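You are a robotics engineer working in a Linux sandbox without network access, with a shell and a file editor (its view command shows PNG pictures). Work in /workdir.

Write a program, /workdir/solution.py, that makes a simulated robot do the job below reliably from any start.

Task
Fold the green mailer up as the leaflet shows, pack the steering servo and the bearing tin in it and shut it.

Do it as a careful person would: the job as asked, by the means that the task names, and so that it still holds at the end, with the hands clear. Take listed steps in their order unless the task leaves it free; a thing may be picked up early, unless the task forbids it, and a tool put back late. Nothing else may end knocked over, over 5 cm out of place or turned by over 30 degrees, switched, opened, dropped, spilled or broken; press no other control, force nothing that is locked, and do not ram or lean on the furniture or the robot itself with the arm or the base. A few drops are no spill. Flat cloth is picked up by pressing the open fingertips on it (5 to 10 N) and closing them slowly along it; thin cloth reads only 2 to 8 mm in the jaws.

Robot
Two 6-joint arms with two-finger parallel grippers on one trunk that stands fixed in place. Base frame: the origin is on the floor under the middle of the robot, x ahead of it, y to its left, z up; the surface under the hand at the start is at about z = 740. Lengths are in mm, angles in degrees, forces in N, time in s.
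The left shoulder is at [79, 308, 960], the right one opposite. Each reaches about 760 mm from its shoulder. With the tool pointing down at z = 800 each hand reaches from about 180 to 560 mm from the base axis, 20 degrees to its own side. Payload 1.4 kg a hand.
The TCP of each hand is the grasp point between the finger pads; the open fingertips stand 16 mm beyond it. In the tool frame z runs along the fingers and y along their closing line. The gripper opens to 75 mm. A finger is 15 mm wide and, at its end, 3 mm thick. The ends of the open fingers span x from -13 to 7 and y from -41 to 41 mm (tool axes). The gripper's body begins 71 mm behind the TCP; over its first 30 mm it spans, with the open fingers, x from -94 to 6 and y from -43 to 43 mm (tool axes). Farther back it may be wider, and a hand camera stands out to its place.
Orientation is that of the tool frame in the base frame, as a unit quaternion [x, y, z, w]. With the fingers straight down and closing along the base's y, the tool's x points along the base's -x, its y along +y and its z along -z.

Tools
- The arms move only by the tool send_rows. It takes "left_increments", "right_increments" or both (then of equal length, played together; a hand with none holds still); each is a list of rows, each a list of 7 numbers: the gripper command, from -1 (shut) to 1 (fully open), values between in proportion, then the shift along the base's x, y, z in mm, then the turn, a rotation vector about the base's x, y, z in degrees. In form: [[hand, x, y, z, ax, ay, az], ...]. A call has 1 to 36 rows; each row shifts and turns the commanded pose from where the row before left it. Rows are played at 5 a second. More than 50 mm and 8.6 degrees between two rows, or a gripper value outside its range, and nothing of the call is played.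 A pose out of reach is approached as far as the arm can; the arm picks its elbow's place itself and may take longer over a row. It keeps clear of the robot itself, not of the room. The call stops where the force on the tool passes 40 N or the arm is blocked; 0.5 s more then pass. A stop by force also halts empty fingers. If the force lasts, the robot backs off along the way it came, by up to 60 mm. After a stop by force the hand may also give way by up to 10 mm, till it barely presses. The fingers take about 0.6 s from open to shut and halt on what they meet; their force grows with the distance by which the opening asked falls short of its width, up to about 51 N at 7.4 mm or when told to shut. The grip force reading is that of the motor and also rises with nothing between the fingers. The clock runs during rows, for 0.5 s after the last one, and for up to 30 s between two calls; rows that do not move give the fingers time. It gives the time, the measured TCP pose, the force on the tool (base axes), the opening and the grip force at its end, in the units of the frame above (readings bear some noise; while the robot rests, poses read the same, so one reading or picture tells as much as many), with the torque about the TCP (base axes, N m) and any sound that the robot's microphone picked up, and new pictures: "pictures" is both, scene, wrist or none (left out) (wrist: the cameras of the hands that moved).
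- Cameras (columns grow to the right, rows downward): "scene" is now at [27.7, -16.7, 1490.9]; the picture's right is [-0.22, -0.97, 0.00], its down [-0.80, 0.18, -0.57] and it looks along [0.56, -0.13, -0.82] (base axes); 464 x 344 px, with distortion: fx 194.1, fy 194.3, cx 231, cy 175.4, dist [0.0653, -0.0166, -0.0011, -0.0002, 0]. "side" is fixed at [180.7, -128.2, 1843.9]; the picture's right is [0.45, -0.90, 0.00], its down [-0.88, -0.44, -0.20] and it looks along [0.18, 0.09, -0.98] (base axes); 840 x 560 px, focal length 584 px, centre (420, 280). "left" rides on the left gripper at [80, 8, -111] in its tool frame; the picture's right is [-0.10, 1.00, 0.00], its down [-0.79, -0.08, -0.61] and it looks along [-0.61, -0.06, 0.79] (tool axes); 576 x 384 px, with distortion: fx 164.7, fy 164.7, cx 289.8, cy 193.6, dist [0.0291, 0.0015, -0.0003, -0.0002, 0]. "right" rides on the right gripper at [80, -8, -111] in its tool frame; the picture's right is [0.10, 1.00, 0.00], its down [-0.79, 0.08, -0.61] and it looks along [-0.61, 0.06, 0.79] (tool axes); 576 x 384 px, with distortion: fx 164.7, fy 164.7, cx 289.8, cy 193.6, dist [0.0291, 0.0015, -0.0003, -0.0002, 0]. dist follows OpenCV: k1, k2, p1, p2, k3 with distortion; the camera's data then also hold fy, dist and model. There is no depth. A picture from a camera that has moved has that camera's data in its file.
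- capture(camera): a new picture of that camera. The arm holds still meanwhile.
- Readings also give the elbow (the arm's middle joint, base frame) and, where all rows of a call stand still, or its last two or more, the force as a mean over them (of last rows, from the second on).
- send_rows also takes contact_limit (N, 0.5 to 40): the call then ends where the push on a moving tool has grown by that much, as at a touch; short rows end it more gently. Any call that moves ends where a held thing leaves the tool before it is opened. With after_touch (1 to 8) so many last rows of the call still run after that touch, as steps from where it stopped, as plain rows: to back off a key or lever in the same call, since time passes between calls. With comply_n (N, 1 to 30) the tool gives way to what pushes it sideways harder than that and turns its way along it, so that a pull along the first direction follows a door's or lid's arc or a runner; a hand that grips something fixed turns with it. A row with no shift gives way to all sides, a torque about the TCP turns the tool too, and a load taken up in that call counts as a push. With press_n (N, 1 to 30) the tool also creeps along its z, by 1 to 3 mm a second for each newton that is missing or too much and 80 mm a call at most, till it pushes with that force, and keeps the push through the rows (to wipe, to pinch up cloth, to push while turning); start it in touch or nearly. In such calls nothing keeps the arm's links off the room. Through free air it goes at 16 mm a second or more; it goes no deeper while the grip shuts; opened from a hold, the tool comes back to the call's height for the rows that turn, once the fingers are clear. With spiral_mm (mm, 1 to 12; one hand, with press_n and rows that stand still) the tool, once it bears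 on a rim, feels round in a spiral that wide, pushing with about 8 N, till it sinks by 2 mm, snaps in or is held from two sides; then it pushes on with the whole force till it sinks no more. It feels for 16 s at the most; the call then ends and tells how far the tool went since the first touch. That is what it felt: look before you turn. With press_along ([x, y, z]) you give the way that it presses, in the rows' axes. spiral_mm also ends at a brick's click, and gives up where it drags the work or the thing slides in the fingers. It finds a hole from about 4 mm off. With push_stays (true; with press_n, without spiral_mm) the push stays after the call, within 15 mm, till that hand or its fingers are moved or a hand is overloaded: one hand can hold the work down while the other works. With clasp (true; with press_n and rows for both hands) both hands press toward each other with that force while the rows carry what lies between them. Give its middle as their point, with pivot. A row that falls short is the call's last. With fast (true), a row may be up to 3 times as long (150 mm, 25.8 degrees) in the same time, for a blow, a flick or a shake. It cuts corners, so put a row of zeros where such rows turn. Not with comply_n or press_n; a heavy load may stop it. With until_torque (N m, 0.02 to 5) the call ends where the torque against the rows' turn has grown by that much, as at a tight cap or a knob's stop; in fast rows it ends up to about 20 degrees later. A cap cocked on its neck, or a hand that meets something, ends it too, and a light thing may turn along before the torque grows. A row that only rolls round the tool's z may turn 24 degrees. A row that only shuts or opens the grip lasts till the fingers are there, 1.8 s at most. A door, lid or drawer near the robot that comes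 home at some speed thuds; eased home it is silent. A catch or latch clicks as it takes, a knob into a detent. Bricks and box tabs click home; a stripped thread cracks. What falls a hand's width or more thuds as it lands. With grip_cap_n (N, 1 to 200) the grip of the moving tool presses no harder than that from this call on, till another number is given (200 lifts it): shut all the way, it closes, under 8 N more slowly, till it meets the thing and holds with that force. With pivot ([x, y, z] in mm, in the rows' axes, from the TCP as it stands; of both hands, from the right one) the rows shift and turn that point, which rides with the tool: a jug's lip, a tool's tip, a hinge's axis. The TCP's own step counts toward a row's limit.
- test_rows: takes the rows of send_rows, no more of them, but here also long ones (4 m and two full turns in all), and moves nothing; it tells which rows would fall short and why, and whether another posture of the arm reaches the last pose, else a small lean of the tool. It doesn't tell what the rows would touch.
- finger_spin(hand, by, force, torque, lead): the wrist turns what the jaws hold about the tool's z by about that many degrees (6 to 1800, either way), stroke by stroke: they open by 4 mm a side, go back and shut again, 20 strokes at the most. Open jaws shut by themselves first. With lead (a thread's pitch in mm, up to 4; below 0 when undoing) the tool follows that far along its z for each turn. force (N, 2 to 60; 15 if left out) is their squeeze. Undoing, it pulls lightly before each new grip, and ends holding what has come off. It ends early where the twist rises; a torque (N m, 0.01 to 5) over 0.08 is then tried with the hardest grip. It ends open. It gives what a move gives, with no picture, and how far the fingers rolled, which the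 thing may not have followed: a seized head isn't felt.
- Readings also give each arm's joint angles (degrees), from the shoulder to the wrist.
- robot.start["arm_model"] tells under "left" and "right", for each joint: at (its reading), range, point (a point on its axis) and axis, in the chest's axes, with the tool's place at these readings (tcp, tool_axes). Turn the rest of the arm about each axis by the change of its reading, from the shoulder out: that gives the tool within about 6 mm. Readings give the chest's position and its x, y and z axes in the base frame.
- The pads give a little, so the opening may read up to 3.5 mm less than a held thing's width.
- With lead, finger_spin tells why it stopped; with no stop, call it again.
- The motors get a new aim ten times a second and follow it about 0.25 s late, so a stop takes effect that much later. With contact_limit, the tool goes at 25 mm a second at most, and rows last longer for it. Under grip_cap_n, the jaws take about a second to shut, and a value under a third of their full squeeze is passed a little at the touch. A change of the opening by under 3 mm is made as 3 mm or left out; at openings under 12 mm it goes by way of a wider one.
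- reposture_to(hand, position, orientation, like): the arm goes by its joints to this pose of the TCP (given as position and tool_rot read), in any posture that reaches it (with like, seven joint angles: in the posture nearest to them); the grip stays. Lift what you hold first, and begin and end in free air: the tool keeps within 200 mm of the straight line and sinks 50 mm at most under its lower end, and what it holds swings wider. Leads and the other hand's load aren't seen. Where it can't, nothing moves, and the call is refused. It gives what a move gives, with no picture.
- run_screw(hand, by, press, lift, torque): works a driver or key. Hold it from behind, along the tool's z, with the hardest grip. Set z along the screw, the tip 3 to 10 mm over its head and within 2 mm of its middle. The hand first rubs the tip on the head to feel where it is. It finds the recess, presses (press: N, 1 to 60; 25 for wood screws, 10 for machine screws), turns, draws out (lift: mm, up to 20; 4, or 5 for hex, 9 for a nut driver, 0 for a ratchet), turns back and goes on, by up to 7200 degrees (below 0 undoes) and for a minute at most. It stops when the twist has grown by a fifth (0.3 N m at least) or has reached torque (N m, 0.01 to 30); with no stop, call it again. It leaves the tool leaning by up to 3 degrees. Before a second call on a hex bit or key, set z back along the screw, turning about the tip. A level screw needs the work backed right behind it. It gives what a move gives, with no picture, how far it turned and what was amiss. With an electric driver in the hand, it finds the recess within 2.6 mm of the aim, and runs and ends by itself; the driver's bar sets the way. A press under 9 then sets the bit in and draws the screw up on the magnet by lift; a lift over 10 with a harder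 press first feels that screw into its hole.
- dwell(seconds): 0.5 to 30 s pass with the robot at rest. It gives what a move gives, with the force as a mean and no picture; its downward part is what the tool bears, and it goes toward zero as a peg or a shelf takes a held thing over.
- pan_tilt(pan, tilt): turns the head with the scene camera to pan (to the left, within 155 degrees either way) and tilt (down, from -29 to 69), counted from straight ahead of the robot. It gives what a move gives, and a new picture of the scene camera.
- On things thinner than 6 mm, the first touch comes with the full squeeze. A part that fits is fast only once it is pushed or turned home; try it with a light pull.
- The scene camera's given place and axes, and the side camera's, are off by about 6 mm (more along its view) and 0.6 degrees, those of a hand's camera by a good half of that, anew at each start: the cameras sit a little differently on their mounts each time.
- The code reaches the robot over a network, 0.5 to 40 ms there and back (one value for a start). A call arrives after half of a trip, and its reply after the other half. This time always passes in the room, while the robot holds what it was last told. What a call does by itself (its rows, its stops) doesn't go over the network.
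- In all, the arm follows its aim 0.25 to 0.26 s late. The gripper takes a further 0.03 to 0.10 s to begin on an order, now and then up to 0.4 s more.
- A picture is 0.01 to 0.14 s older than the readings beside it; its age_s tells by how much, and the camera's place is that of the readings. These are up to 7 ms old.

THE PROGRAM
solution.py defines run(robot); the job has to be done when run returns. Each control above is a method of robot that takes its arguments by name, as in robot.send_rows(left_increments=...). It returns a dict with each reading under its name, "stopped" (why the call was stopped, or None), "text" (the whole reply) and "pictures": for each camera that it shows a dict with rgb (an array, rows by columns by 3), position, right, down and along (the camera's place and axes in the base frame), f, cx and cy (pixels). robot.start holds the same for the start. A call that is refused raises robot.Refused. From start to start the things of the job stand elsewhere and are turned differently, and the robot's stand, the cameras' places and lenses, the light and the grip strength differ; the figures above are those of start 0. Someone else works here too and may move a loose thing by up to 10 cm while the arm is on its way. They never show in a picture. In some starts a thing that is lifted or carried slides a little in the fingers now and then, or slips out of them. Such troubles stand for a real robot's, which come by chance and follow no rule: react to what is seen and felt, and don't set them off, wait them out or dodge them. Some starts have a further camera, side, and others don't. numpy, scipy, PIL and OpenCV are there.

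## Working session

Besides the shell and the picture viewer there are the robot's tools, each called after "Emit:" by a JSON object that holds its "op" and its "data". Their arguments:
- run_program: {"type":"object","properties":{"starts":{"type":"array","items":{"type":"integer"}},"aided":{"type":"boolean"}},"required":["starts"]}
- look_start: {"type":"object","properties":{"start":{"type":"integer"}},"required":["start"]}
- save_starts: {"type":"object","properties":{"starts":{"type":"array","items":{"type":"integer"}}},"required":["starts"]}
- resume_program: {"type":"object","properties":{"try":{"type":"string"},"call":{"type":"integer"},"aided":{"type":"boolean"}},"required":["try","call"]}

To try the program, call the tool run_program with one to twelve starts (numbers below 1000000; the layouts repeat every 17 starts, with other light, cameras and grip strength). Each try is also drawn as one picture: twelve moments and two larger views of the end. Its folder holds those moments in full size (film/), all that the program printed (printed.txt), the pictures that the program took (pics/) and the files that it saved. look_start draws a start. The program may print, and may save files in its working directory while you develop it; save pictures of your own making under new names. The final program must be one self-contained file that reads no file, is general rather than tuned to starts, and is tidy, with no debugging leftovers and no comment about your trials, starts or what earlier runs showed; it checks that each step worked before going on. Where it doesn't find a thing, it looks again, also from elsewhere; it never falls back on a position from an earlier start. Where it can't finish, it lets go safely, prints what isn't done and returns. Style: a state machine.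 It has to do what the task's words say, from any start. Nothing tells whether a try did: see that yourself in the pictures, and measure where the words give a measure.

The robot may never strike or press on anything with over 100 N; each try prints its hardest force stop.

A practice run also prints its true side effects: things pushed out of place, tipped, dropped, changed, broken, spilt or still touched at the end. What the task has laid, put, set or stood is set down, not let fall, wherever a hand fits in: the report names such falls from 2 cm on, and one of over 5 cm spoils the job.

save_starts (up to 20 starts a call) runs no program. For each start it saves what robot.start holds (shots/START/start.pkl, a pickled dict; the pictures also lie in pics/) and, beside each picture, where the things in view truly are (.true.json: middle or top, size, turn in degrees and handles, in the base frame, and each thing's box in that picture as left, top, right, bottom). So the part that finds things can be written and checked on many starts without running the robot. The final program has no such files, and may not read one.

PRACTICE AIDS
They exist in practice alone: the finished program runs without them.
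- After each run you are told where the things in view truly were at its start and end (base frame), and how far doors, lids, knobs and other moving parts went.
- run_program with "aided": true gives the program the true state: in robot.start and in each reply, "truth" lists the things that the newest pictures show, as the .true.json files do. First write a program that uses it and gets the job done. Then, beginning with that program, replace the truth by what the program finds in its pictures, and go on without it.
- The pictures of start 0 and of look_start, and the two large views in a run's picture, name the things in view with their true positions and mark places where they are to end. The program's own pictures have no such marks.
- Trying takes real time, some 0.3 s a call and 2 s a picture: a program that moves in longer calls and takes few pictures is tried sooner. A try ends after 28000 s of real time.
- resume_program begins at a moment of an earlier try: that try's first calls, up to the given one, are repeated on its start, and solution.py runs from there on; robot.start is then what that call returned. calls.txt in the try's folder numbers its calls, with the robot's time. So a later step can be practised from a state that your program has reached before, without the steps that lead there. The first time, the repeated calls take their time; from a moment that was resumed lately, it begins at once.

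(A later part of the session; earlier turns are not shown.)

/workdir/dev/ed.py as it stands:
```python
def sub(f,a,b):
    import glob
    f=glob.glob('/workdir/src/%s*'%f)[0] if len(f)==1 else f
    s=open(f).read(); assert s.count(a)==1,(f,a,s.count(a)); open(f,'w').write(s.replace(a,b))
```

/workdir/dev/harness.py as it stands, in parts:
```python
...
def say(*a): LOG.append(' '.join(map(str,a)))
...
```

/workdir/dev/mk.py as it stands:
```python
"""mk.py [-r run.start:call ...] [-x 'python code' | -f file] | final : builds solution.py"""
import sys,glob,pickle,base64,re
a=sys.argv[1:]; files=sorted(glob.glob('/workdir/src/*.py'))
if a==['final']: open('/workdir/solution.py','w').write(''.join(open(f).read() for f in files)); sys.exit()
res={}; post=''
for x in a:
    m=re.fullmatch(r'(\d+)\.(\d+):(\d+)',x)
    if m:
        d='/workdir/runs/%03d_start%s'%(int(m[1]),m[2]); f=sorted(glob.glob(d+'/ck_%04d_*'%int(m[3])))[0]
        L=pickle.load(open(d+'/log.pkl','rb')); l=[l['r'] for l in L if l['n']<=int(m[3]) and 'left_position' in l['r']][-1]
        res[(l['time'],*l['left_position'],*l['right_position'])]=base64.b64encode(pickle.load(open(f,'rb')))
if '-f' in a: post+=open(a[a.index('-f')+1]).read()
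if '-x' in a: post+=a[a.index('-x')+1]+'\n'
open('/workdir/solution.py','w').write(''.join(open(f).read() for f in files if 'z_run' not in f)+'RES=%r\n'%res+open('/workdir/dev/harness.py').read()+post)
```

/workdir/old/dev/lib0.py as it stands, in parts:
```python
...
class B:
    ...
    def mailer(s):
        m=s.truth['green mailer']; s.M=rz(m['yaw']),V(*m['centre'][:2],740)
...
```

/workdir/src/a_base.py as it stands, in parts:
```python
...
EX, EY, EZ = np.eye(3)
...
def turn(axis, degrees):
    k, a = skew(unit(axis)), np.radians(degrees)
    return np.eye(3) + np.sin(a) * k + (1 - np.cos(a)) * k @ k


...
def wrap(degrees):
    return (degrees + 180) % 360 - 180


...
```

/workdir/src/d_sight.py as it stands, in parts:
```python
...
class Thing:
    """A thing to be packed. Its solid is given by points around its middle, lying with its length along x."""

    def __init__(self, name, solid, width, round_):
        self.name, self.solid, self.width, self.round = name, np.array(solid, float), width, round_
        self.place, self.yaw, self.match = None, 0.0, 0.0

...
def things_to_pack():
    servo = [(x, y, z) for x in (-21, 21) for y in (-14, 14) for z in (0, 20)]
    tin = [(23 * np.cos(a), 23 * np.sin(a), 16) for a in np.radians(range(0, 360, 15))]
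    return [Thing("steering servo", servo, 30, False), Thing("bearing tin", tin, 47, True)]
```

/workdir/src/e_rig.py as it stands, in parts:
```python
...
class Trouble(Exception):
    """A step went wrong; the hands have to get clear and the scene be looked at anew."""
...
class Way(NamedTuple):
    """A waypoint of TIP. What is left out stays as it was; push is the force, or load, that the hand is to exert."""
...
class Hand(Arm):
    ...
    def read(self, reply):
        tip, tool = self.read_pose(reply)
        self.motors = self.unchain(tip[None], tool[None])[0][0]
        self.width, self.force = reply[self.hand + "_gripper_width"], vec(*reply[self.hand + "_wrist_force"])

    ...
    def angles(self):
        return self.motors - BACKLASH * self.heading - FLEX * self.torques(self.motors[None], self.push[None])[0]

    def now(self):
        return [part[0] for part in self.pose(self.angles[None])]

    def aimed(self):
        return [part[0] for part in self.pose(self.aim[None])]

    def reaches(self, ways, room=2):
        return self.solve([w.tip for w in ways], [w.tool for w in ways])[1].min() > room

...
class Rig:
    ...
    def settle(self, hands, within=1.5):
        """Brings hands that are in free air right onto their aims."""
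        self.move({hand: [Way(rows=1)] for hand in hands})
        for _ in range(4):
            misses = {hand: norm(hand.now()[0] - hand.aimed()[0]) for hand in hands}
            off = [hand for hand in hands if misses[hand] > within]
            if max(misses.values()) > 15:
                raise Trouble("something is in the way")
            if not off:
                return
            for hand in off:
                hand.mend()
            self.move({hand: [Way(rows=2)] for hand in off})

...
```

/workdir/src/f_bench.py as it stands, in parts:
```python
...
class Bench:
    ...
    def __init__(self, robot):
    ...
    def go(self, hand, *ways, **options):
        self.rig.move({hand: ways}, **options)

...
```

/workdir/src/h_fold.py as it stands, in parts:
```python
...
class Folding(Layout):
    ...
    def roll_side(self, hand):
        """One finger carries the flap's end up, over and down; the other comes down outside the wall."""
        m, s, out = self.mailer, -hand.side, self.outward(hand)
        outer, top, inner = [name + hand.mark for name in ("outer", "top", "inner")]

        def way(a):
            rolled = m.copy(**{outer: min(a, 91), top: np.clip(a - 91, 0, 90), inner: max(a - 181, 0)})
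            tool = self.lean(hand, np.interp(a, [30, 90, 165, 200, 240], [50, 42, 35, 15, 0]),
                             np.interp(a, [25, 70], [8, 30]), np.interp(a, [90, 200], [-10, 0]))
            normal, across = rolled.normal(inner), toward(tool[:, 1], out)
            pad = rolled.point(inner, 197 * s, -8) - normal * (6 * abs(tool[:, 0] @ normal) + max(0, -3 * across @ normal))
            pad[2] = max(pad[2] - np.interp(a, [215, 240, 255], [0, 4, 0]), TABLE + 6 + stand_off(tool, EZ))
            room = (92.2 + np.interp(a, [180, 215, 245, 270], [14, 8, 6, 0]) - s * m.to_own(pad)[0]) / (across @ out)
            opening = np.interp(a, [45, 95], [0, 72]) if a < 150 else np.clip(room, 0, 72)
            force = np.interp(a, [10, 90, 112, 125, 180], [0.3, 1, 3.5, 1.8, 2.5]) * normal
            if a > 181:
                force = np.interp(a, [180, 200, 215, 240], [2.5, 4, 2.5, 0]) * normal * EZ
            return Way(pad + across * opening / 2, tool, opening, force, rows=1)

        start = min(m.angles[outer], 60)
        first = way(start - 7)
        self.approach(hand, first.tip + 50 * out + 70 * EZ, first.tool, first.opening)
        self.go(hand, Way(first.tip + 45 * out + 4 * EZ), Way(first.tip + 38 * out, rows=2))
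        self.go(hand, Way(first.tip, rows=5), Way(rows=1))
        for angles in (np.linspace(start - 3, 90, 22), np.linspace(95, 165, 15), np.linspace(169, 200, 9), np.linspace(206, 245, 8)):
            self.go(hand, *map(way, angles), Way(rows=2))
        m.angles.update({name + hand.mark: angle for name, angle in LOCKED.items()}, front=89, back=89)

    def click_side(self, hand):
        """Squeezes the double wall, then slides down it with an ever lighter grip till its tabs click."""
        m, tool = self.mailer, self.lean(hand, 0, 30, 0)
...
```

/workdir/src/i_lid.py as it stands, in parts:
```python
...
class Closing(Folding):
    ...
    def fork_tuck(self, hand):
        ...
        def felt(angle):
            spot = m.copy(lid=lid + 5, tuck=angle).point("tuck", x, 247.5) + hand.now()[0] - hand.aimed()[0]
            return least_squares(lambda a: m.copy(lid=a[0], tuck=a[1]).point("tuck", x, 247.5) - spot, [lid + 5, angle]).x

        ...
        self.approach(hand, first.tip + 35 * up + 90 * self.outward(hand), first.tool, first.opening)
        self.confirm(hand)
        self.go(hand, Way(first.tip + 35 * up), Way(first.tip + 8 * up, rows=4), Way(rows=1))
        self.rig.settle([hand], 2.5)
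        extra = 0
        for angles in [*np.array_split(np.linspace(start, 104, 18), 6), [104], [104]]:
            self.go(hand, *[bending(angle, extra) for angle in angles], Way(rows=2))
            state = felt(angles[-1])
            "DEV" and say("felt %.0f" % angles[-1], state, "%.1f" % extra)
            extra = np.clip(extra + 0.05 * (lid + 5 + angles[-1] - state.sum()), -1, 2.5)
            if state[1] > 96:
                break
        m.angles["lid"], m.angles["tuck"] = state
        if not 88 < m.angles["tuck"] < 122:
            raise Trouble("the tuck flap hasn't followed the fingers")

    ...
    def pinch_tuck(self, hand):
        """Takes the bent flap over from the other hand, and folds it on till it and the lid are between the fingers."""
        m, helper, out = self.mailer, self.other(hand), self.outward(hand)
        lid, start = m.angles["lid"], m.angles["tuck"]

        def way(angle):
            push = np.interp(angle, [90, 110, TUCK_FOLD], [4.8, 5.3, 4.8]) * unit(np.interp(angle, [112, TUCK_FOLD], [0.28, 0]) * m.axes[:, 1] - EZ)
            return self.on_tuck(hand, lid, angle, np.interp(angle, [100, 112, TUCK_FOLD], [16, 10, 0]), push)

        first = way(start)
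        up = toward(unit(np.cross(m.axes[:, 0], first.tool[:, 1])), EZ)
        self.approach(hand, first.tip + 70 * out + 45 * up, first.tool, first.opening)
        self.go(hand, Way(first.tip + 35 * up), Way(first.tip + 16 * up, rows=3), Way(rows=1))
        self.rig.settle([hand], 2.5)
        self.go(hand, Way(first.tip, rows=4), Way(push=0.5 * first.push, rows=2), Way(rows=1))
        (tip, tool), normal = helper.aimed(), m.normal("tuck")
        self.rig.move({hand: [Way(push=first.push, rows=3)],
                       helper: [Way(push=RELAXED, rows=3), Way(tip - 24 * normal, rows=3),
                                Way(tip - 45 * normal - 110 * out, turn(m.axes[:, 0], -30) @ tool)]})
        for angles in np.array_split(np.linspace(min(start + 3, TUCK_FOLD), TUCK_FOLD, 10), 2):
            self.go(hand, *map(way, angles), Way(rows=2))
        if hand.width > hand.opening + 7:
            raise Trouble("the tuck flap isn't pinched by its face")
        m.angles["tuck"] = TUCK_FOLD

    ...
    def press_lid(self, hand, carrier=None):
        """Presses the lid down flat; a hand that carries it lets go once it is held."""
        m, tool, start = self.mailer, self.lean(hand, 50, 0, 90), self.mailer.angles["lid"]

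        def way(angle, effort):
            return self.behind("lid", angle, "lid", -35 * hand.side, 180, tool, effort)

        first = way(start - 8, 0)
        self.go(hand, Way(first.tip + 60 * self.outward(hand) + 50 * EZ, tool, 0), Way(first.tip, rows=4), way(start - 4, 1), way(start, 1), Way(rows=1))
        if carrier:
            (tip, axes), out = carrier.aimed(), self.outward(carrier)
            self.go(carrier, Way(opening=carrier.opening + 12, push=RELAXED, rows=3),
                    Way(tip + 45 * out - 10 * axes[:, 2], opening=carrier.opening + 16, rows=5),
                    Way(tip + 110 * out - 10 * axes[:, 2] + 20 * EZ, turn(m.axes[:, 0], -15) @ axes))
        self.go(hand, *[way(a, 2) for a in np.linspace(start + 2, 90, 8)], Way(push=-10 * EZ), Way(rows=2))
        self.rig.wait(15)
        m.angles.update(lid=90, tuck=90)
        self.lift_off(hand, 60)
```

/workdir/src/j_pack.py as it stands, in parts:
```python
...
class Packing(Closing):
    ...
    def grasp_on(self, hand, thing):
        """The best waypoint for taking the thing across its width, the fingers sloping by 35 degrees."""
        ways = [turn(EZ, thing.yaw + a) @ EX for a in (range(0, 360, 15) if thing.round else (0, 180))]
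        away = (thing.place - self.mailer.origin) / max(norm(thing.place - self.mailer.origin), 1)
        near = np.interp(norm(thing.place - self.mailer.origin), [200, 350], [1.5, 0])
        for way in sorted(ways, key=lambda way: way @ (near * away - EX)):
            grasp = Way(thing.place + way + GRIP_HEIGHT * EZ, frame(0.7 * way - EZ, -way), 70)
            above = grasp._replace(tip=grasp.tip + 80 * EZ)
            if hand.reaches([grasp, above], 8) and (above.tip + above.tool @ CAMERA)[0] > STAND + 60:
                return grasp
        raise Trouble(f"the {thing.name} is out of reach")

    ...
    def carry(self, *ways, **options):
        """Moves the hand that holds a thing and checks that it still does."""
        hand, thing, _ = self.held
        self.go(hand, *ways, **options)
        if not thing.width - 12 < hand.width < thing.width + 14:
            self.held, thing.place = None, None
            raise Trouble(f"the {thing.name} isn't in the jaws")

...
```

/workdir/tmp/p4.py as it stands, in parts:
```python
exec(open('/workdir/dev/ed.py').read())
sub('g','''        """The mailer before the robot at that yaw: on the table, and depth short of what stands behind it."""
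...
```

```bash
cd /workdir && cat > tmp/e.py <<'E'
exec(open('/workdir/dev/ed.py').read())
sub('j','''        """The best waypoint for taking the thing across its width, the fingers sloping by 35 degrees."""
        ways = [turn(EZ, thing.yaw + a) @ EX for a in (range(0, 360, 15) if thing.round else (0, 180))]
        away = (thing.place - self.mailer.origin) / max(norm(thing.place - self.mailer.origin), 1)
        near = np.interp(norm(thing.place - self.mailer.origin), [200, 350], [1.5, 0])
        for way in sorted(ways, key=lambda way: way @ (near * away - EX)):
''','''        """The best waypoint for taking the thing, the fingers sloping by 35 degrees: across its width if the arm can."""
        apart = thing.place - self.mailer.origin
        heading = EX - np.interp(norm(apart), [200, 350], [1.5, 0]) * apart / max(norm(apart), 1)

        def cost(angle):
            askew = abs(wrap(2 * angle)) / 2
            return min(askew, 115 - askew) * (not thing.round) - heading @ turn(EZ, thing.yaw + angle) @ EX

        for way in [turn(EZ, thing.yaw + angle) @ EX for angle in sorted(range(0, 360, 15), key=cost)]:
''')
sub('j','if not thing.width - 12 < hand.width < thing.width + 14:','if not thing.narrowest < hand.width < 62:')
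sub('d','''    def __init__(self, name, solid, width, round_):
        self.name, self.solid, self.width, self.round = name, np.array(solid, float), width, round_''','''    def __init__(self, name, solid, narrowest, round_):
        self.name, self.solid, self.narrowest, self.round = name, np.array(solid, float), narrowest, round_''')
sub('d','Thing("steering servo", servo, 30, False), Thing("bearing tin", tin, 47, True)','Thing("steering servo", servo, 14, False), Thing("bearing tin", tin, 35, True)')
sub('e','''    def reaches(self, ways, room=2):''','''    def miss(self):
        return self.now()[0] - self.aimed()[0]

    def reaches(self, ways, room=2):''')
sub('e','norm(hand.now()[0] - hand.aimed()[0]) for hand','norm(hand.miss()) for hand')
sub('i','+ hand.now()[0] - hand.aimed()[0]','+ hand.miss()')
sub('i','''            "DEV" and say("felt %.0f" % angles[-1], state, "%.1f" % extra)
''','')
sub('i','if hand.width > hand.opening + 7:','if hand.width > hand.opening + 7 or hand.miss()[2] < -18:')
sub('i','''            self.go(hand, *map(way, angles), Way(rows=2))
        m.angles["lid"] = 68
''','''            self.go(hand, *map(way, angles), Way(rows=2))
            m.angles["lid"] = angles[-1]
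            if norm(hand.miss()) > 16:
                raise Trouble("the lid doesn't come down freely")
''')
sub('i','''        if carrier:
''','''        if hand.miss()[2] < -16:
            raise Trouble("the lid isn't under the fingers")
        if carrier:
''')
E
python3 tmp/e.py && grep -n "now()\[0\] - " src/*.py; cat src/h_fold.py; python3 dev/mk.py -x "STOP=lambda job: job.tries['recover',]>=6 or (job.tries['shut',]>=1 and job.state[0] not in('inspect','recover','press_lid'))"
```

```text
src/e_rig.py:53:        return self.now()[0] - self.aimed()[0]
# ------------------------------------------------------------------ steps: folding
# A crease holds stiffly till it cracks, and then springs back by about two fifths. So each one is
# cracked first, then folded far beyond its angle and held there for a while.

class Folding(Layout):
    """The front and back walls, the ears and the rolled side walls."""

    def crack_front(self):
        """Pinches the front wall between its edge and the base, and rocks the hand to bend it up."""
        m, hand = self.mailer, self.lid_side()
        x, axis, inward = -35 * np.sign(m.axes[0, 0]), -m.axes[:, 0], m.axes[:, 1]

        def pinch(angle, gap=0):
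            heel = m.to_world([x, np.interp(angle, [12, 25], [-49, -52]), 2.5])
            edge = m.copy(front=angle).point("front", x, -113 - gap)
            return (heel + edge) / 2, frame(toward(np.cross(axis, edge - heel), -EZ), x * m.axes[:, 0]), (heel - edge) / 2

        def rocked(angle):
            tip, tool, to_heel = pinch(angle)
            lift = np.interp(angle, [0, 17, 25, 35], [0, 6, 5, 2.5])
            push = load(-(np.interp(angle, [26, 38], [22, 14]) + lift) * EZ, to_heel) + load(lift * turn(axis, angle) @ EZ + 5 * inward, -to_heel)
            return Way(tip, tool, push=push, rows=1)

        tip, tool, to_heel = pinch(0, 6)
        self.approach(hand, tip + 70 * EZ, tool, 70)
        self.confirm(hand)
        self.descend(hand, tip + 8 * EZ, tool, 20)
        self.go(hand, Way(tip, rows=2), Way(push=load(-7 * EZ, 0.3 * to_heel)), Way(rows=1))
        tip, tool, to_heel = pinch(0)
        self.go(hand, Way(tip, tool, 58, rows=4), Way(rows=2), Way(push=load(-22 * EZ, 0.8 * to_heel) + load(5 * inward), rows=4), grip_cap_n=5)
        self.go(hand, Way(opening=45, rows=1), Way(rows=3), *map(rocked, range(2, 39, 4)), grip_cap_n=15)
        self.go(hand, Way(opening=72, push=RELAXED, rows=4), Way(hand.aimed()[0] + 60 * EZ), grip_cap_n=FULL_GRIP)
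        m.angles["front"] = 10

    def fold_front(self):
        m, holder = self.mailer, self.lid_side()
        hand, x = self.other(holder), 40 * np.sign(m.axes[0, 0])
        tool = self.lean(hand, 40, 0, 0)
        self.press(holder, m.to_world([0, 40, CARD]), self.lean(holder, 35, 10, 30), 15)
        self.approach(hand, m.to_world([x, -151, 90]), tool, 0)
        self.descend(hand, m.to_world([x, -125, 6]), tool, 40)
        self.go(hand, Way(m.to_world([x, -98, 4]), rows=4), Way(rows=1))
        self.go(hand, *[self.behind("front", a, "front", x, -100, tool) for a in np.linspace(15, 148, 30)], Way(rows=2))
        self.rig.wait(20)
        m.angles["front"] = 85
        self.go(hand, *[self.behind("front", a, "front", x, -100, tool, 0) for a in range(140, 59, -8)], Way(m.to_world([x, -110, 90])))
        self.lift_off(holder, 80)

    def crack_back(self):
        """Holds the back wall down and tips the base up by the front wall."""
        m, holder = self.mailer, self.lid_side()
        hand = self.other(holder)
        tool = self.over_front(hand, 0)
        self.press(holder, m.to_world([0, 88, CARD]), self.lean(holder, 48, 9, -8), 18)
        grip = self.grip_front(hand, -24 * np.sign(m.axes[0, 0]), 26, tool, check=False)
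        way = self.tipping("back", grip, tool, 0.42)
        self.go(hand, *[way(a, np.interp(a, [0, 16, 28], [0, 3.5, 1.2])) for a in np.arange(2, 41, 2.5)], Way(rows=2))
        self.rig.wait(5)
        self.go(hand, *[way(a, 0) for a in np.linspace(36, 20, 5)], Way(opening=30, rows=3))
        tip, tool = hand.aimed()
        self.rig.move({hand: [hand.eased(tip + 45 * EZ - 15 * m.axes[:, 1], tool)],
                       holder: [Way(push=RELAXED, rows=4), Way(m.to_world([0, 110, 70]))]})
        return ("raise_back",)

    def raise_back(self):
        """Holds the base down, which lifts the cracked lid, and raises the lid from under its far end."""
        m, hand = self.mailer, self.lid_side()
        holder, far = self.other(hand), np.sign(m.axes[0, 0])

        def way(angle, effort=1):
            return self.behind("back", angle, "tuck", 10 * far, 232, self.lean(hand, np.interp(angle, [25, 70], [50, 55]), 10, 0), effort)

        self.press(holder, m.to_world([15 * far, 15, CARD]), self.lean(holder, 15, 5, 0), 15, check=False)
        m.tipped, m.angles["back"] = False, max(m.angles["back"], 10)
        self.observe(hand)
        m = self.mailer
        if m.angles["back"] < 4:
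            raise Trouble("the lid still lies flat")
        self.approach(hand, m.to_world([-15 * far, 295, 70]), way(0).tool, 0)
        self.go(hand, Way(m.to_world([-15 * far, 290, 10])), Way(rows=1))
        self.rig.settle([hand])
        self.go(hand, Way(m.to_world([-15 * far, 285, 5])), Way(m.to_world([10 * far, 238, 5]), rows=5), Way(rows=1))
        self.go(hand, *map(way, range(9, 88, 3)), Way(rows=2))
        self.rig.wait(15)
        m.angles["back"] = 46
        self.go(hand, *[way(a, 0) for a in range(82, 36, -5)], Way(m.to_world([-15 * far, 270, 110])))
        self.lift_off(holder, 100)

    def set_upright(self):
        """Presses the base of a tipped box back onto the table."""
        m, hand = self.mailer, self.other(self.lid_side())
        self.press(hand, m.to_world([0, 15, CARD]), self.lean(hand, 15, 5, 0), 10)
        m.tipped = False
        self.lift_off(hand, 100)

    def fold_back(self):
        m, hand, holder = self.mailer, self.left, self.right

        def way(angle, effort=1, gap=0):
            tool = self.lean(hand, 60, np.interp(angle, [40, 90], [8.6, -5.2]), np.interp(angle, [40, 80, 140], [-15, -8, -42]))
            pushing = self.behind("back", angle, "lid", np.interp(angle, [65, 100], [-100, -50]), 172, tool, effort, gap)
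            down = -m.copy(back=angle).placements()["back"][0][:, 1]
            return pushing._replace(push=pushing.push + 0.5 * norm(pushing.push) * down)

        start, out = min(m.angles["back"], 65), self.outward(hand)
        self.press(holder, m.to_world([113, -29, CARD]), self.lean(holder, 52, 3, -2), 21)
        first = way(start - 10, 0, 4)
        self.approach(hand, first.tip + 70 * out + 15 * EZ, first.tool, 0)
        self.go(hand, Way(first.tip, rows=5), *map(way, np.arange(start - 6, 151, 4)), Way(rows=2))
        self.rig.wait(20)
        m.angles["back"] = 85
        self.go(hand, *[way(a, 0) for a in range(144, 69, -6)], Way(way(72).tip + 90 * out + 10 * EZ))
        self.lift_off(holder, 50)

    def fold_ears(self, hand, walls):
        m, holder, s, out = self.mailer, self.other(hand), -hand.side, 45 * self.outward(hand)

        def way(wall, angle, effort=1, gap=0):
            name, y, leans = (wall + "_ear" + hand.mark, *((72, [-20, 5, 17]) if wall == "back" else (-72, [22, 0, -12])))
            tool = self.lean(hand, np.interp(angle, [30, 90], [28, 36]), np.interp(angle, [20, 90, 135], leans), -78)
            return self.behind(name, angle, name, 125 * s, y, tool, effort, gap)

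        self.press(holder, m.to_world([-20 * s, 10, CARD]), self.lean(holder, 35, 12, 88), 15)
        for wall in walls:
            first = way(wall, 0, 0, 9)
            if wall == walls[0]:
                self.approach(hand, first.tip + 1.3 * out + 50 * EZ, first.tool, 0)
            self.descend(hand, first.tip + out, first.tool, 10)
            self.go(hand, Way(first.tip, rows=4), Way(rows=1), *[way(wall, a) for a in range(0, 139, 6)], Way(rows=2))
            self.rig.wait(12)
            m.angles[wall + "_ear" + hand.mark] = 84
            self.go(hand, *[way(wall, a, 0) for a in range(130, 59, -10)], Way(way(wall, 60).tip + 1.3 * out + 10 * EZ))
        self.lift_off(holder, 8)

    def make_side(self, hand):
        """Raises a side wall, rolls it over the ears and clicks its tabs into the base."""
        holder, outer = self.other(hand), "outer" + hand.mark
        tool, cracked = self.lean(holder, 30, 6, 90), self.mailer.angles[outer] > 9
        if not cracked:
            self.press(hand, self.mailer.to_world([-128 * hand.side, -10, CARD]), self.lean(hand, 50, 36, -27), 12)
        grip = self.grip_front(holder, 47 * hand.side, 20, tool, upright=True, check=cracked)
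        if not cracked:
            self.crack_side(hand, self.tipping(outer, grip, tool, 0.8))
        self.go(holder, Way(push=-8 * EZ), Way(rows=1))
        self.observe(hand)
        if self.mailer.angles[outer] < 6:
            raise Trouble(f"the {hand.hand} side flap still lies flat")
        if self.mailer.angles["back"] < 82:
            self.right_back(hand)
        self.roll_side(hand)
        self.click_side(hand)
        self.release_front(holder)

    def crack_side(self, hand, way):
        """Tips the box by its front wall while the hand holds its side flap down."""
        m, tipper, s = self.mailer, self.other(hand), -hand.side
        self.go(tipper, *[way(a, np.interp(a, [0, 16, 28], [0, 3, 2])) for a in np.arange(2, 48, 2.5)], Way(rows=2))
        self.rig.wait(6)
        self.go(tipper, *[way(a, 0) for a in np.linspace(43, 24, 5)])
        self.go(hand, Way(push=RELAXED, rows=4), Way(m.to_world([130 * s, -14, 28]), rows=3), Way(rows=1),
                Way(m.to_world([165 * s, -30, 60]), rows=3), Way(m.to_world([220 * s, -10, 110])))
        self.go(tipper, *[way(a, 0) for a in np.linspace(20, 0, 6)])
        m.angles["outer" + hand.mark] = 14

    def right_back(self, hand):
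        """Pushes the back wall upright by a wing, so that the side wall can roll over its ear."""
        m, out, tool = self.mailer, self.outward(hand), self.lean(hand, 55, -5, -10)

        def way(angle, effort, gap=0):
            return self.behind("back", angle, "wing" + hand.mark, -103 * hand.side, 168, tool, effort, gap)

        first = way(min(m.angles["back"], 76) - 6, 0, 3)
        self.approach(hand, first.tip + 60 * out, tool, 0)
        self.go(hand, Way(first.tip, rows=4), *[way(a, 0.3) for a in range(72, 93, 4)], Way(rows=2))
        m.angles["back"] = 86
        self.go(hand, *[way(a, 0) for a in range(88, 75, -4)], Way(way(76, 0).tip + 90 * out))

    def roll_side(self, hand):
        """One finger carries the flap's end up, over and down; the other comes down outside the wall."""
        m, s, out = self.mailer, -hand.side, self.outward(hand)
        outer, top, inner = [name + hand.mark for name in ("outer", "top", "inner")]

        def way(a):
            rolled = m.copy(**{outer: min(a, 91), top: np.clip(a - 91, 0, 90), inner: max(a - 181, 0)})
            tool = self.lean(hand, np.interp(a, [30, 90, 165, 200, 240], [50, 42, 35, 15, 0]),
                             np.interp(a, [25, 70], [8, 30]), np.interp(a, [90, 200], [-10, 0]))
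            normal, across = rolled.normal(inner), toward(tool[:, 1], out)
            pad = rolled.point(inner, 197 * s, -8) - normal * (6 * abs(tool[:, 0] @ normal) + max(0, -3 * across @ normal))
            pad[2] = max(pad[2] - np.interp(a, [215, 240, 255], [0, 4, 0]), TABLE + 6 + stand_off(tool, EZ))
            room = (92.2 + np.interp(a, [180, 215, 245, 270], [14, 8, 6, 0]) - s * m.to_own(pad)[0]) / (across @ out)
            opening = np.interp(a, [45, 95], [0, 72]) if a < 150 else np.clip(room, 0, 72)
            force = np.interp(a, [10, 90, 112, 125, 180], [0.3, 1, 3.5, 1.8, 2.5]) * normal
            if a > 181:
                force = np.interp(a, [180, 200, 215, 240], [2.5, 4, 2.5, 0]) * normal * EZ
            return Way(pad + across * opening / 2, tool, opening, force, rows=1)

        start = min(m.angles[outer], 60)
        first = way(start - 7)
        self.approach(hand, first.tip + 50 * out + 70 * EZ, first.tool, first.opening)
        self.go(hand, Way(first.tip + 45 * out + 4 * EZ), Way(first.tip + 38 * out, rows=2))
        self.go(hand, Way(first.tip, rows=5), Way(rows=1))
        for angles in (np.linspace(start - 3, 90, 22), np.linspace(95, 165, 15), np.linspace(169, 200, 9), np.linspace(206, 245, 8)):
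            self.go(hand, *map(way, angles), Way(rows=2))
        m.angles.update({name + hand.mark: angle for name, angle in LOCKED.items()}, front=89, back=89)

    def click_side(self, hand):
        """Squeezes the double wall, then slides down it with an ever lighter grip till its tabs click."""
        m, tool = self.mailer, self.lean(hand, 0, 30, 0)

        def astride(width, height, opening, push=0):
            return Way(m.to_world([-hand.side * (92.2 - width / 2), -8, height]), tool, opening, -push * EZ, rows=2)

        self.rig.heard = ""
        self.go(hand, astride(28, 22, 28), astride(20, 22, 20), astride(10, 22, 0), Way(rows=5), grip_cap_n=FULL_GRIP)
        for grip in (8, 9, 12, 6, 15):
            self.go(hand, astride(10, 22, 0, 10), astride(10, 12, 0, min(2 * grip, 20))._replace(rows=6), Way(rows=2), grip_cap_n=grip)
            if self.rig.heard.count("click") >= 2:
                break
            self.go(hand, astride(10, 16, 0), Way(opening=15, rows=1), Way(rows=4), astride(12, 24, 15))
            self.go(hand, astride(10, 22, 0), Way(rows=6))
        if "click" in self.rig.heard:
            self.locked.add(hand)
        self.go(hand, astride(10, 22, 0), astride(10, 24, 35), Way(rows=2))
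        clear = hand.aimed()[0] + 62 * EZ - 15 * m.axes[:, 1]
        self.go(hand, Way(clear), Way(clear + 110 * self.outward(hand) + 18 * EZ, self.lean(hand, 15, 15, 0)), grip_cap_n=FULL_GRIP)
```

Emit:
{"op": "run_program", "data": {"starts": [48,34,37,38,40,43,44,46,49,50], "aided": true}}

```text
start 48: the program ran to its end; ended at 1153 s after 519 calls; force stops 0; side effects: none; picture: runs/075_start48/film.png
truly, at the start (base frame, mm): green mailer middle [299.0, -5.0, 741.0], turned -118.0 degrees; steering servo middle [337.0, 377.0, 750.0], turned -106.0 degrees; green mailer inside top [302.0, -7.0, 743.0], turned -118.0 degrees; bearing tin middle [358.0, -277.0, 748.0], turned -97.0 degrees; green mailer left inner wall middle [385.0, 159.0, 741.0], turned to 0.0 degrees (shut 90.0, open 0.0); green mailer left wall top middle [370.0, 130.0, 741.0], turned to 0.0 degrees (shut 90.0, open 0.0); green mailer left outer wall middle [355.0, 101.0, 741.0], turned to -0.0 degrees (shut 90.0, open 0.0); green mailer left front ear middle [278.0, 131.0, 741.0], turned to -0.0 degrees (shut 90.0, open 0.0); green mailer left back ear middle [423.0, 55.0, 741.0], turned to 0.0 degrees (shut 90.0, open 0.0); green mailer right outer wall middle [243.0, -112.0, 741.0], turned to -0.0 degrees (shut 90.0, open 0.0); green mailer right wall top middle [227.0, -141.0, 741.0], turned to 0.0 degrees (shut 90.0, open 0.0); green mailer right front ear middle [174.0, -66.0, 741.0], turned to -0.0 degrees (shut 90.0, open 0.0); green mailer right back ear middle [320.0, -142.0, 741.0], turned to 0.0 degrees (shut 90.0, open 0.0); green mailer right inner wall middle [213.0, -170.0, 741.0], turned to 0.0 degrees (shut 90.0, open 0.0); green mailer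 front wall middle [225.0, 33.0, 741.0], turned to 0.0 degrees (shut 90.0, open 0.0); green mailer back wall middle [373.0, -44.0, 741.0], turned to -0.0 degrees (shut 90.0, open 0.0)
truly, at the end (base frame, mm): green mailer middle [410.0, 2.0, 741.0], turned -99.0 degrees; green mailer inside top [414.0, 1.0, 743.0], turned -99.0 degrees; bearing tin middle [411.0, -26.0, 751.0], turned -153.0 degrees; orange phase lead middle [603.0, -409.0, 750.0]; blue phase lead middle [604.0, 467.0, 750.0]; green mailer right wall top middle [397.0, -85.0, 801.0], turned to 82.3 degrees (shut 90.0, open 0.0); green mailer left front ear middle [394.0, 93.0, 770.0], turned to 89.5 degrees (shut 90.0, open 0.0); green mailer left wall top middle [424.0, 89.0, 801.0], turned to 83.6 degrees (shut 90.0, open 0.0); green mailer right front ear middle [367.0, -80.0, 770.0], turned to 89.5 degrees (shut 90.0, open 0.0); green mailer right outer wall middle [396.0, -88.0, 771.0], turned to 89.6 degrees (shut 90.0, open 0.0); green mailer left outer wall middle [424.0, 92.0, 771.0], turned to 89.6 degrees (shut 90.0, open 0.0); yellow phase lead middle [603.0, 557.0, 750.0]; green mailer right inner wall middle [397.0, -81.0, 772.0], turned to 96.9 degrees (shut 90.0, open 0.0); green mailer left inner wall middle [423.0, 85.0, 772.0], turned to 95.7 degrees (shut 90.0, open 0.0); green mailer right lid wing middle [399.0, -75.0, 777.0], turned to 95.1 degrees (shut 90.0, open 0.0); green mailer left lid wing middle [423.0, 78.0, 777.0], turned to 96.0 degrees (shut 90.0, open 0.0)
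truly, parts that move: green mailer left inner wall turns from 90 (shut) to 0 (open) degrees: 0 at the start, 0 to 108.2 on the way, 95.7 at the end; green mailer left wall top turns from 90 (shut) to 0 (open) degrees: 0 at the start, 0 to 99.4 on the way, 83.6 at the end; green mailer left outer wall turns from 90 (shut) to 0 (open) degrees: -0 at the start, -0 to 90.4 on the way, 89.6 at the end; green mailer left front ear turns from 90 (shut) to 0 (open) degrees: -0 at the start, -20.2 to 144.8 on the way, 89.5 at the end; green mailer left back ear turns from 90 (shut) to 0 (open) degrees: 0 at the start, -1.1 to 142.9 on the way, 89.5 at the end; green mailer right outer wall turns from 90 (shut) to 0 (open) degrees: -0 at the start, -0.3 to 90.4 on the way, 89.6 at the end; green mailer right wall top turns from 90 (shut) to 0 (open) degrees: 0 at the start, -2.5 to 89.3 on the way, 82.3 at the end; green mailer right front ear turns from 90 (shut) to 0 (open) degrees: -0 at the start, -20.2 to 141.6 on the way, 89.5 at the end
519 END done

start 34: the program ran to its end; ended at 1105 s after 497 calls; force stops 0; side effects: none; picture: runs/075_start34/film.png
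truly, at the start (base frame, mm): green mailer middle [383.0, -140.0, 741.0], turned -120.0 degrees; steering servo middle [473.0, 240.0, 750.0], turned -125.0 degrees; green mailer inside top [386.0, -142.0, 743.0], turned -120.0 degrees; bearing tin middle [466.0, -376.0, 748.0], turned -86.0 degrees; green mailer right wall top middle [306.0, -273.0, 741.0], turned to 0.0 degrees (shut 90.0, open 0.0); green mailer right outer wall middle [323.0, -244.0, 741.0], turned to -0.0 degrees (shut 90.0, open 0.0); green mailer right inner wall middle [290.0, -301.0, 741.0], turned to 0.0 degrees (shut 90.0, open 0.0); green mailer right back ear middle [399.0, -277.0, 741.0], turned to 0.0 degrees (shut 90.0, open 0.0); green mailer left front ear middle [367.0, -3.0, 741.0], turned to -0.0 degrees (shut 90.0, open 0.0); green mailer right front ear middle [256.0, -195.0, 741.0], turned to -0.0 degrees (shut 90.0, open 0.0); green mailer right lid wing middle [476.0, -310.0, 741.0], turned to 0.0 degrees (shut 90.0, open 0.0); green mailer left wall top middle [459.0, -7.0, 741.0], turned to 0.0 degrees (shut 90.0, open 0.0); green mailer back wall middle [455.0, -182.0, 741.0], turned to -0.0 degrees (shut 90.0, open 0.0); green mailer left inner wall middle [475.0, 21.0, 741.0], turned to 0.0 degrees (shut 90.0, open 0.0); green mailer left outer wall middle [443.0, -35.0, 741.0], turned to -0.0 degrees (shut 90.0, open 0.0); green mailer front wall middle [310.0, -98.0, 741.0], turned to 0.0 degrees (shut 90.0, open 0.0)
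truly, at the end (base frame, mm): green mailer middle [394.0, 6.0, 741.0], turned -95.0 degrees; steering servo middle [400.0, 32.0, 753.0], turned 176.0 degrees; green mailer inside top [398.0, 6.0, 743.0], turned -95.0 degrees; green mailer left front ear middle [371.0, 96.0, 770.0], turned to 89.5 degrees (shut 90.0, open 0.0); green mailer left wall top middle [402.0, 94.0, 801.0], turned to 83.5 degrees (shut 90.0, open 0.0); green mailer right wall top middle [386.0, -81.0, 801.0], turned to 81.9 degrees (shut 90.0, open 0.0); green mailer left outer wall middle [402.0, 97.0, 771.0], turned to 89.6 degrees (shut 90.0, open 0.0); green mailer right front ear middle [356.0, -78.0, 770.0], turned to 89.5 degrees (shut 90.0, open 0.0); green mailer left inner wall middle [401.0, 90.0, 772.0], turned to 95.8 degrees (shut 90.0, open 0.0); green mailer right outer wall middle [386.0, -84.0, 771.0], turned to 89.6 degrees (shut 90.0, open 0.0); green mailer left lid wing middle [402.0, 84.0, 777.0], turned to 92.9 degrees (shut 90.0, open 0.0); green mailer right inner wall middle [387.0, -77.0, 772.0], turned to 97.3 degrees (shut 90.0, open 0.0); green mailer right lid wing middle [388.0, -71.0, 777.0], turned to 95.5 degrees (shut 90.0, open 0.0); green mailer left back ear middle [431.0, 91.0, 769.0], turned to 89.5 degrees (shut 90.0, open 0.0); green mailer right back ear middle [416.0, -84.0, 769.0], turned to 89.5 degrees (shut 90.0, open 0.0)
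truly, parts that move: green mailer right wall top turns from 90 (shut) to 0 (open) degrees: 0 at the start, -6.3 to 89.3 on the way, 81.9 at the end; green mailer right outer wall turns from 90 (shut) to 0 (open) degrees: -0 at the start, -1.8 to 90.4 on the way, 89.6 at the end; green mailer right inner wall turns from 90 (shut) to 0 (open) degrees: 0 at the start, -0.5 to 111.3 on the way, 97.3 at the end; green mailer right back ear turns from 90 (shut) to 0 (open) degrees: 0 at the start, -10.6 to 140.3 on the way, 89.5 at the end; green mailer left front ear turns from 90 (shut) to 0 (open) degrees: -0 at the start, -16.1 to 143.7 on the way, 89.5 at the end; green mailer right front ear turns from 90 (shut) to 0 (open) degrees: -0 at the start, -16.1 to 143 on the way, 89.5 at the end; green mailer right lid wing turns from 90 (shut) to 0 (open) degrees: 0 at the start, 0 to 159.5 on the way, 95.5 at the end; green mailer left wall top turns from 90 (shut) to 0 (open) degrees: 0 at the start, 0 to 98.4 on the way, 83.5 at the end
497 END done

start 37: the program ran to its end; ended at 1206 s after 560 calls; force stops 0; side effects: none; picture: runs/075_start37/film.png
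truly, at the start (base frame, mm): green mailer middle [306.0, 51.0, 741.0], turned -63.0 degrees; steering servo middle [428.0, 345.0, 750.0], turned -89.0 degrees; green mailer inside top [310.0, 53.0, 743.0], turned -63.0 degrees; bearing tin middle [385.0, -256.0, 748.0], turned -71.0 degrees; green mailer right front ear middle [285.0, -86.0, 741.0], turned to -0.0 degrees (shut 90.0, open 0.0); green mailer front wall middle [232.0, 12.0, 741.0], turned to 0.0 degrees (shut 90.0, open 0.0); green mailer right outer wall middle [362.0, -56.0, 741.0], turned to -0.0 degrees (shut 90.0, open 0.0); green mailer right wall top middle [377.0, -85.0, 741.0], turned to 0.0 degrees (shut 90.0, open 0.0); green mailer left back ear middle [328.0, 187.0, 741.0], turned to 0.0 degrees (shut 90.0, open 0.0); green mailer left outer wall middle [251.0, 158.0, 741.0], turned to -0.0 degrees (shut 90.0, open 0.0); green mailer right inner wall middle [392.0, -114.0, 741.0], turned to 0.0 degrees (shut 90.0, open 0.0); green mailer left wall top middle [235.0, 187.0, 741.0], turned to 0.0 degrees (shut 90.0, open 0.0); green mailer left inner wall middle [221.0, 215.0, 741.0], turned to 0.0 degrees (shut 90.0, open 0.0); green mailer back wall middle [380.0, 89.0, 741.0], turned to -0.0 degrees (shut 90.0, open 0.0); green mailer left front ear middle [182.0, 111.0, 741.0], turned to -0.0 degrees (shut 90.0, open 0.0); green mailer left lid wing middle [407.0, 217.0, 741.0], turned to 0.0 degrees (shut 90.0, open 0.0)
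truly, at the end (base frame, mm): green mailer middle [414.0, 14.0, 741.0], turned -99.0 degrees; bearing tin middle [411.0, -15.0, 751.0], turned -92.0 degrees; green mailer left front ear middle [397.0, 105.0, 770.0], turned to 89.5 degrees (shut 90.0, open 0.0); green mailer left wall top middle [427.0, 100.0, 801.0], turned to 85.5 degrees (shut 90.0, open 0.0); green mailer left outer wall middle [428.0, 104.0, 771.0], turned to 89.5 degrees (shut 90.0, open 0.0); green mailer right wall top middle [400.0, -73.0, 801.0], turned to 82.4 degrees (shut 90.0, open 0.0); green mailer left inner wall middle [427.0, 97.0, 772.0], turned to 93.8 degrees (shut 90.0, open 0.0); green mailer left lid wing middle [427.0, 90.0, 777.0], turned to 94.9 degrees (shut 90.0, open 0.0); green mailer right front ear middle [370.0, -68.0, 770.0], turned to 89.5 degrees (shut 90.0, open 0.0); green mailer right outer wall middle [399.0, -76.0, 771.0], turned to 89.6 degrees (shut 90.0, open 0.0); green mailer right inner wall middle [400.0, -69.0, 772.0], turned to 96.9 degrees (shut 90.0, open 0.0)
truly, parts that move: green mailer right front ear turns from 90 (shut) to 0 (open) degrees: -0 at the start, -17.8 to 142.4 on the way, 89.5 at the end; green mailer front wall turns from 90 (shut) to 0 (open) degrees: 0 at the start, 0 to 142.8 on the way, 89.2 at the end; green mailer right outer wall turns from 90 (shut) to 0 (open) degrees: -0 at the start, -0 to 90.4 on the way, 89.6 at the end; green mailer right wall top turns from 90 (shut) to 0 (open) degrees: 0 at the start, -0.1 to 90.6 on the way, 82.4 at the end; green mailer left back ear turns from 90 (shut) to 0 (open) degrees: 0 at the start, -0.9 to 138.7 on the way, 89.5 at the end; green mailer left outer wall turns from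 90 (shut) to 0 (open) degrees: -0 at the start, -0 to 90.4 on the way, 89.5 at the end; green mailer right inner wall turns from 90 (shut) to 0 (open) degrees: 0 at the start, -0.1 to 111.6 on the way, 96.9 at the end; green mailer left wall top turns from 90 (shut) to 0 (open) degrees: 0 at the start, -2.7 to 99.4 on the way, 85.5 at the end
560 END done

start 38: the program ran to its end; ended at 1177 s after 563 calls; force stops 1, the hardest at 40 N; side effects: none; picture: runs/075_start38/film.png
truly, at the start (base frame, mm): green mailer middle [408.0, -49.0, 741.0], turned -134.0 degrees; steering servo middle [515.0, 273.0, 750.0], turned -80.0 degrees; green mailer inside top [411.0, -52.0, 743.0], turned -134.0 degrees; bearing tin middle [532.0, -377.0, 748.0], turned -70.0 degrees; green mailer right back ear middle [390.0, -186.0, 741.0], turned to 0.0 degrees (shut 90.0, open 0.0); green mailer right outer wall middle [324.0, -136.0, 741.0], turned to -0.0 degrees (shut 90.0, open 0.0); green mailer right wall top middle [302.0, -159.0, 741.0], turned to -0.0 degrees (shut 90.0, open 0.0); green mailer right inner wall middle [279.0, -182.0, 741.0], turned to 0.0 degrees (shut 90.0, open 0.0); green mailer right lid wing middle [457.0, -237.0, 741.0], turned to 0.0 degrees (shut 90.0, open 0.0); green mailer back wall middle [468.0, -107.0, 741.0], turned to -0.0 degrees (shut 90.0, open 0.0); green mailer right front ear middle [272.0, -72.0, 741.0], turned to -0.0 degrees (shut 90.0, open 0.0); green mailer lid middle [527.0, -164.0, 741.0], turned to -0.0 degrees (shut 90.0, open 0.0); green mailer front wall middle [349.0, 9.0, 741.0], turned to 0.0 degrees (shut 90.0, open 0.0); green mailer tuck flap middle [583.0, -219.0, 741.0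], turned to -0.0 degrees (shut 90.0, open 0.0); green mailer left back ear middle [545.0, -27.0, 741.0], turned to 0.0 degrees (shut 90.0, open 0.0); green mailer left lid wing middle [598.0, -92.0, 741.0], turned to 0.0 degrees (shut 90.0, open 0.0)
truly, at the end (base frame, mm): green mailer middle [399.0, 5.0, 741.0], turned -98.0 degrees; steering servo middle [413.0, 35.0, 753.0], turned 0.0 degrees; green mailer inside top [403.0, 4.0, 743.0], turned -98.0 degrees; bearing tin middle [390.0, -26.0, 751.0], turned -81.0 degrees; green mailer left front ear middle [380.0, 96.0, 770.0], turned to 89.5 degrees (shut 90.0, open 0.0); green mailer right wall top middle [387.0, -82.0, 801.0], turned to 80.0 degrees (shut 90.0, open 0.0); green mailer left wall top middle [410.0, 92.0, 801.0], turned to 85.1 degrees (shut 90.0, open 0.0); green mailer right front ear middle [357.0, -78.0, 770.0], turned to 89.5 degrees (shut 90.0, open 0.0); green mailer right outer wall middle [387.0, -85.0, 771.0], turned to 89.6 degrees (shut 90.0, open 0.0); green mailer left outer wall middle [411.0, 95.0, 771.0], turned to 89.5 degrees (shut 90.0, open 0.0); green mailer right inner wall middle [387.0, -78.0, 773.0], turned to 99.2 degrees (shut 90.0, open 0.0); green mailer left inner wall middle [410.0, 88.0, 772.0], turned to 94.2 degrees (shut 90.0, open 0.0); green mailer right lid wing middle [389.0, -73.0, 777.0], turned to 93.6 degrees (shut 90.0, open 0.0); green mailer left lid wing middle [410.0, 82.0, 777.0], turned to 94.7 degrees (shut 90.0, open 0.0); green mailer right back ear middle [416.0, -86.0, 769.0], turned to 89.5 degrees (shut 90.0, open 0.0)
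truly, parts that move: green mailer right back ear turns from 90 (shut) to 0 (open) degrees: 0 at the start, -10.5 to 135.2 on the way, 89.5 at the end; green mailer right outer wall turns from 90 (shut) to 0 (open) degrees: -0 at the start, -2.8 to 90.4 on the way, 89.6 at the end; green mailer right wall top turns from 90 (shut) to 0 (open) degrees: -0 at the start, -3 to 82.4 on the way, 80 at the end; green mailer right inner wall turns from 90 (shut) to 0 (open) degrees: 0 at the start, -1.4 to 112.5 on the way, 99.2 at the end; green mailer right lid wing turns from 90 (shut) to 0 (open) degrees: 0 at the start, 0 to 157.7 on the way, 93.6 at the end; green mailer back wall turns from 90 (shut) to 0 (open) degrees: -0 at the start, -0 to 91.3 on the way, 91.2 at the end; green mailer right front ear turns from 90 (shut) to 0 (open) degrees: -0 at the start, -17.7 to 141.3 on the way, 89.5 at the end; green mailer lid turns from 90 (shut) to 0 (open) degrees: -0 at the start, -0.1 to 91.3 on the way, 91.3 at the end
563 END done

start 40: the program ran to its end; ended at 1377 s after 663 calls; force stops 0; side effects: none; picture: runs/075_start40/film.png
truly, at the start (base frame, mm): green mailer middle [451.0, -69.0, 741.0], turned -84.0 degrees; steering servo middle [493.0, 266.0, 750.0], turned -95.0 degrees; green mailer inside top [455.0, -68.0, 743.0], turned -84.0 degrees; bearing tin middle [521.0, -368.0, 748.0], turned -95.0 degrees; green mailer right inner wall middle [471.0, -253.0, 741.0], turned to 0.0 degrees (shut 90.0, open 0.0); green mailer right wall top middle [468.0, -221.0, 741.0], turned to 0.0 degrees (shut 90.0, open 0.0); green mailer right front ear middle [381.0, -188.0, 741.0], turned to -0.0 degrees (shut 90.0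, open 0.0); green mailer left inner wall middle [432.0, 116.0, 741.0], turned to 0.0 degrees (shut 90.0, open 0.0)
truly, at the end (base frame, mm): green mailer middle [392.0, 7.0, 741.0], turned -98.0 degrees; steering servo middle [405.0, 35.0, 753.0], turned 174.0 degrees; green mailer inside top [396.0, 6.0, 743.0], turned -98.0 degrees; bearing tin middle [389.0, -22.0, 751.0], turned -136.0 degrees; green mailer right wall top middle [380.0, -80.0, 801.0], turned to 82.4 degrees (shut 90.0, open 0.0); green mailer left front ear middle [375.0, 98.0, 770.0], turned to 89.5 degrees (shut 90.0, open 0.0); green mailer left wall top middle [405.0, 94.0, 801.0], turned to 84.7 degrees (shut 90.0, open 0.0); green mailer right front ear middle [349.0, -75.0, 770.0], turned to 89.5 degrees (shut 90.0, open 0.0); green mailer right outer wall middle [379.0, -83.0, 771.0], turned to 89.6 degrees (shut 90.0, open 0.0); green mailer left outer wall middle [405.0, 97.0, 771.0], turned to 89.5 degrees (shut 90.0, open 0.0); green mailer right inner wall middle [380.0, -76.0, 772.0], turned to 96.8 degrees (shut 90.0, open 0.0); green mailer left inner wall middle [404.0, 90.0, 772.0], turned to 94.5 degrees (shut 90.0, open 0.0); green mailer right lid wing middle [382.0, -71.0, 777.0], turned to 91.6 degrees (shut 90.0, open 0.0); green mailer left lid wing middle [404.0, 84.0, 777.0], turned to 93.3 degrees (shut 90.0, open 0.0); green mailer right back ear middle [409.0, -84.0, 769.0], turned to 89.5 degrees (shut 90.0, open 0.0); green mailer left back ear middle [434.0, 89.0, 769.0], turned to 89.5 degrees (shut 90.0, open 0.0)
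truly, parts that move: green mailer right inner wall turns from 90 (shut) to 0 (open) degrees: 0 at the start, 0 to 111.5 on the way, 96.8 at the end; green mailer right wall top turns from 90 (shut) to 0 (open) degrees: 0 at the start, 0 to 92.3 on the way, 82.4 at the end; green mailer right front ear turns from 90 (shut) to 0 (open) degrees: -0 at the start, -17.3 to 140.4 on the way, 89.5 at the end; green mailer left inner wall turns from 90 (shut) to 0 (open) degrees: 0 at the start, -0.6 to 110.9 on the way, 94.5 at the end; green mailer right outer wall turns from 90 (shut) to 0 (open) degrees: -0 at the start, -0 to 90.4 on the way, 89.6 at the end; green mailer front wall turns from 90 (shut) to 0 (open) degrees: 0 at the start, 0 to 142.6 on the way, 89.2 at the end; green mailer back wall turns from 90 (shut) to 0 (open) degrees: -0 at the start, -0 to 91.3 on the way, 91.2 at the end; green mailer right back ear turns from 90 (shut) to 0 (open) degrees: 0 at the start, -11.3 to 139.8 on the way, 89.5 at the end
663 END done

start 43: the program ran to its end; ended at 1200 s after 548 calls; force stops 0; side effects: none; picture: runs/075_start43/film.png
truly, at the start (base frame, mm): green mailer middle [479.0, 57.0, 741.0], turned -84.0 degrees; steering servo middle [495.0, 320.0, 750.0], turned -89.0 degrees; green mailer inside top [483.0, 58.0, 743.0], turned -84.0 degrees; bearing tin middle [527.0, -296.0, 748.0], turned -124.0 degrees; green mailer right front ear middle [410.0, -62.0, 741.0], turned to -0.0 degrees (shut 90.0, open 0.0); green mailer right inner wall middle [500.0, -127.0, 741.0], turned to 0.0 degrees (shut 90.0, open 0.0); green mailer right wall top middle [497.0, -95.0, 741.0], turned to 0.0 degrees (shut 90.0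, open 0.0); green mailer right outer wall middle [493.0, -63.0, 741.0], turned to -0.0 degrees (shut 90.0, open 0.0); green mailer front wall middle [397.0, 48.0, 741.0], turned to 0.0 degrees (shut 90.0, open 0.0); green mailer right back ear middle [573.0, -44.0, 741.0], turned to 0.0 degrees (shut 90.0, open 0.0); green mailer left front ear middle [385.0, 158.0, 741.0], turned to -0.0 degrees (shut 90.0, open 0.0); green mailer back wall middle [563.0, 67.0, 741.0], turned to -0.0 degrees (shut 90.0, open 0.0); green mailer left inner wall middle [459.0, 242.0, 741.0], turned to 0.0 degrees (shut 90.0, open 0.0); green mailer left outer wall middle [466.0, 177.0, 741.0], turned to -0.0 degrees (shut 90.0, open 0.0); green mailer right lid wing middle [656.0, -25.0, 741.0], turned to 0.0 degrees (shut 90.0, open 0.0); green mailer left wall top middle [462.0, 210.0, 741.0], turned to 0.0 degrees (shut 90.0, open 0.0)
truly, at the end (base frame, mm): green mailer middle [389.0, 6.0, 741.0], turned -95.0 degrees; steering servo middle [400.0, 36.0, 753.0], turned 3.0 degrees; green mailer inside top [393.0, 5.0, 743.0], turned -95.0 degrees; bearing tin middle [388.0, -23.0, 751.0], turned -132.0 degrees; green mailer right wall top middle [381.0, -82.0, 801.0], turned to 81.6 degrees (shut 90.0, open 0.0); green mailer left wall top middle [398.0, 93.0, 801.0], turned to 84.7 degrees (shut 90.0, open 0.0); green mailer left front ear middle [367.0, 96.0, 770.0], turned to 89.5 degrees (shut 90.0, open 0.0); green mailer right front ear middle [351.0, -79.0, 770.0], turned to 89.5 degrees (shut 90.0, open 0.0); green mailer right outer wall middle [381.0, -85.0, 771.0], turned to 89.6 degrees (shut 90.0, open 0.0); green mailer left outer wall middle [398.0, 96.0, 771.0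], turned to 89.5 degrees (shut 90.0, open 0.0); green mailer right inner wall middle [382.0, -78.0, 773.0], turned to 97.6 degrees (shut 90.0, open 0.0); green mailer left inner wall middle [397.0, 89.0, 772.0], turned to 94.6 degrees (shut 90.0, open 0.0); green mailer right lid wing middle [383.0, -73.0, 777.0], turned to 92.2 degrees (shut 90.0, open 0.0); green mailer left lid wing middle [398.0, 83.0, 777.0], turned to 94.0 degrees (shut 90.0, open 0.0); green mailer right back ear middle [411.0, -84.0, 769.0], turned to 89.5 degrees (shut 90.0, open 0.0); green mailer left back ear middle [427.0, 90.0, 769.0], turned to 89.5 degrees (shut 90.0, open 0.0)
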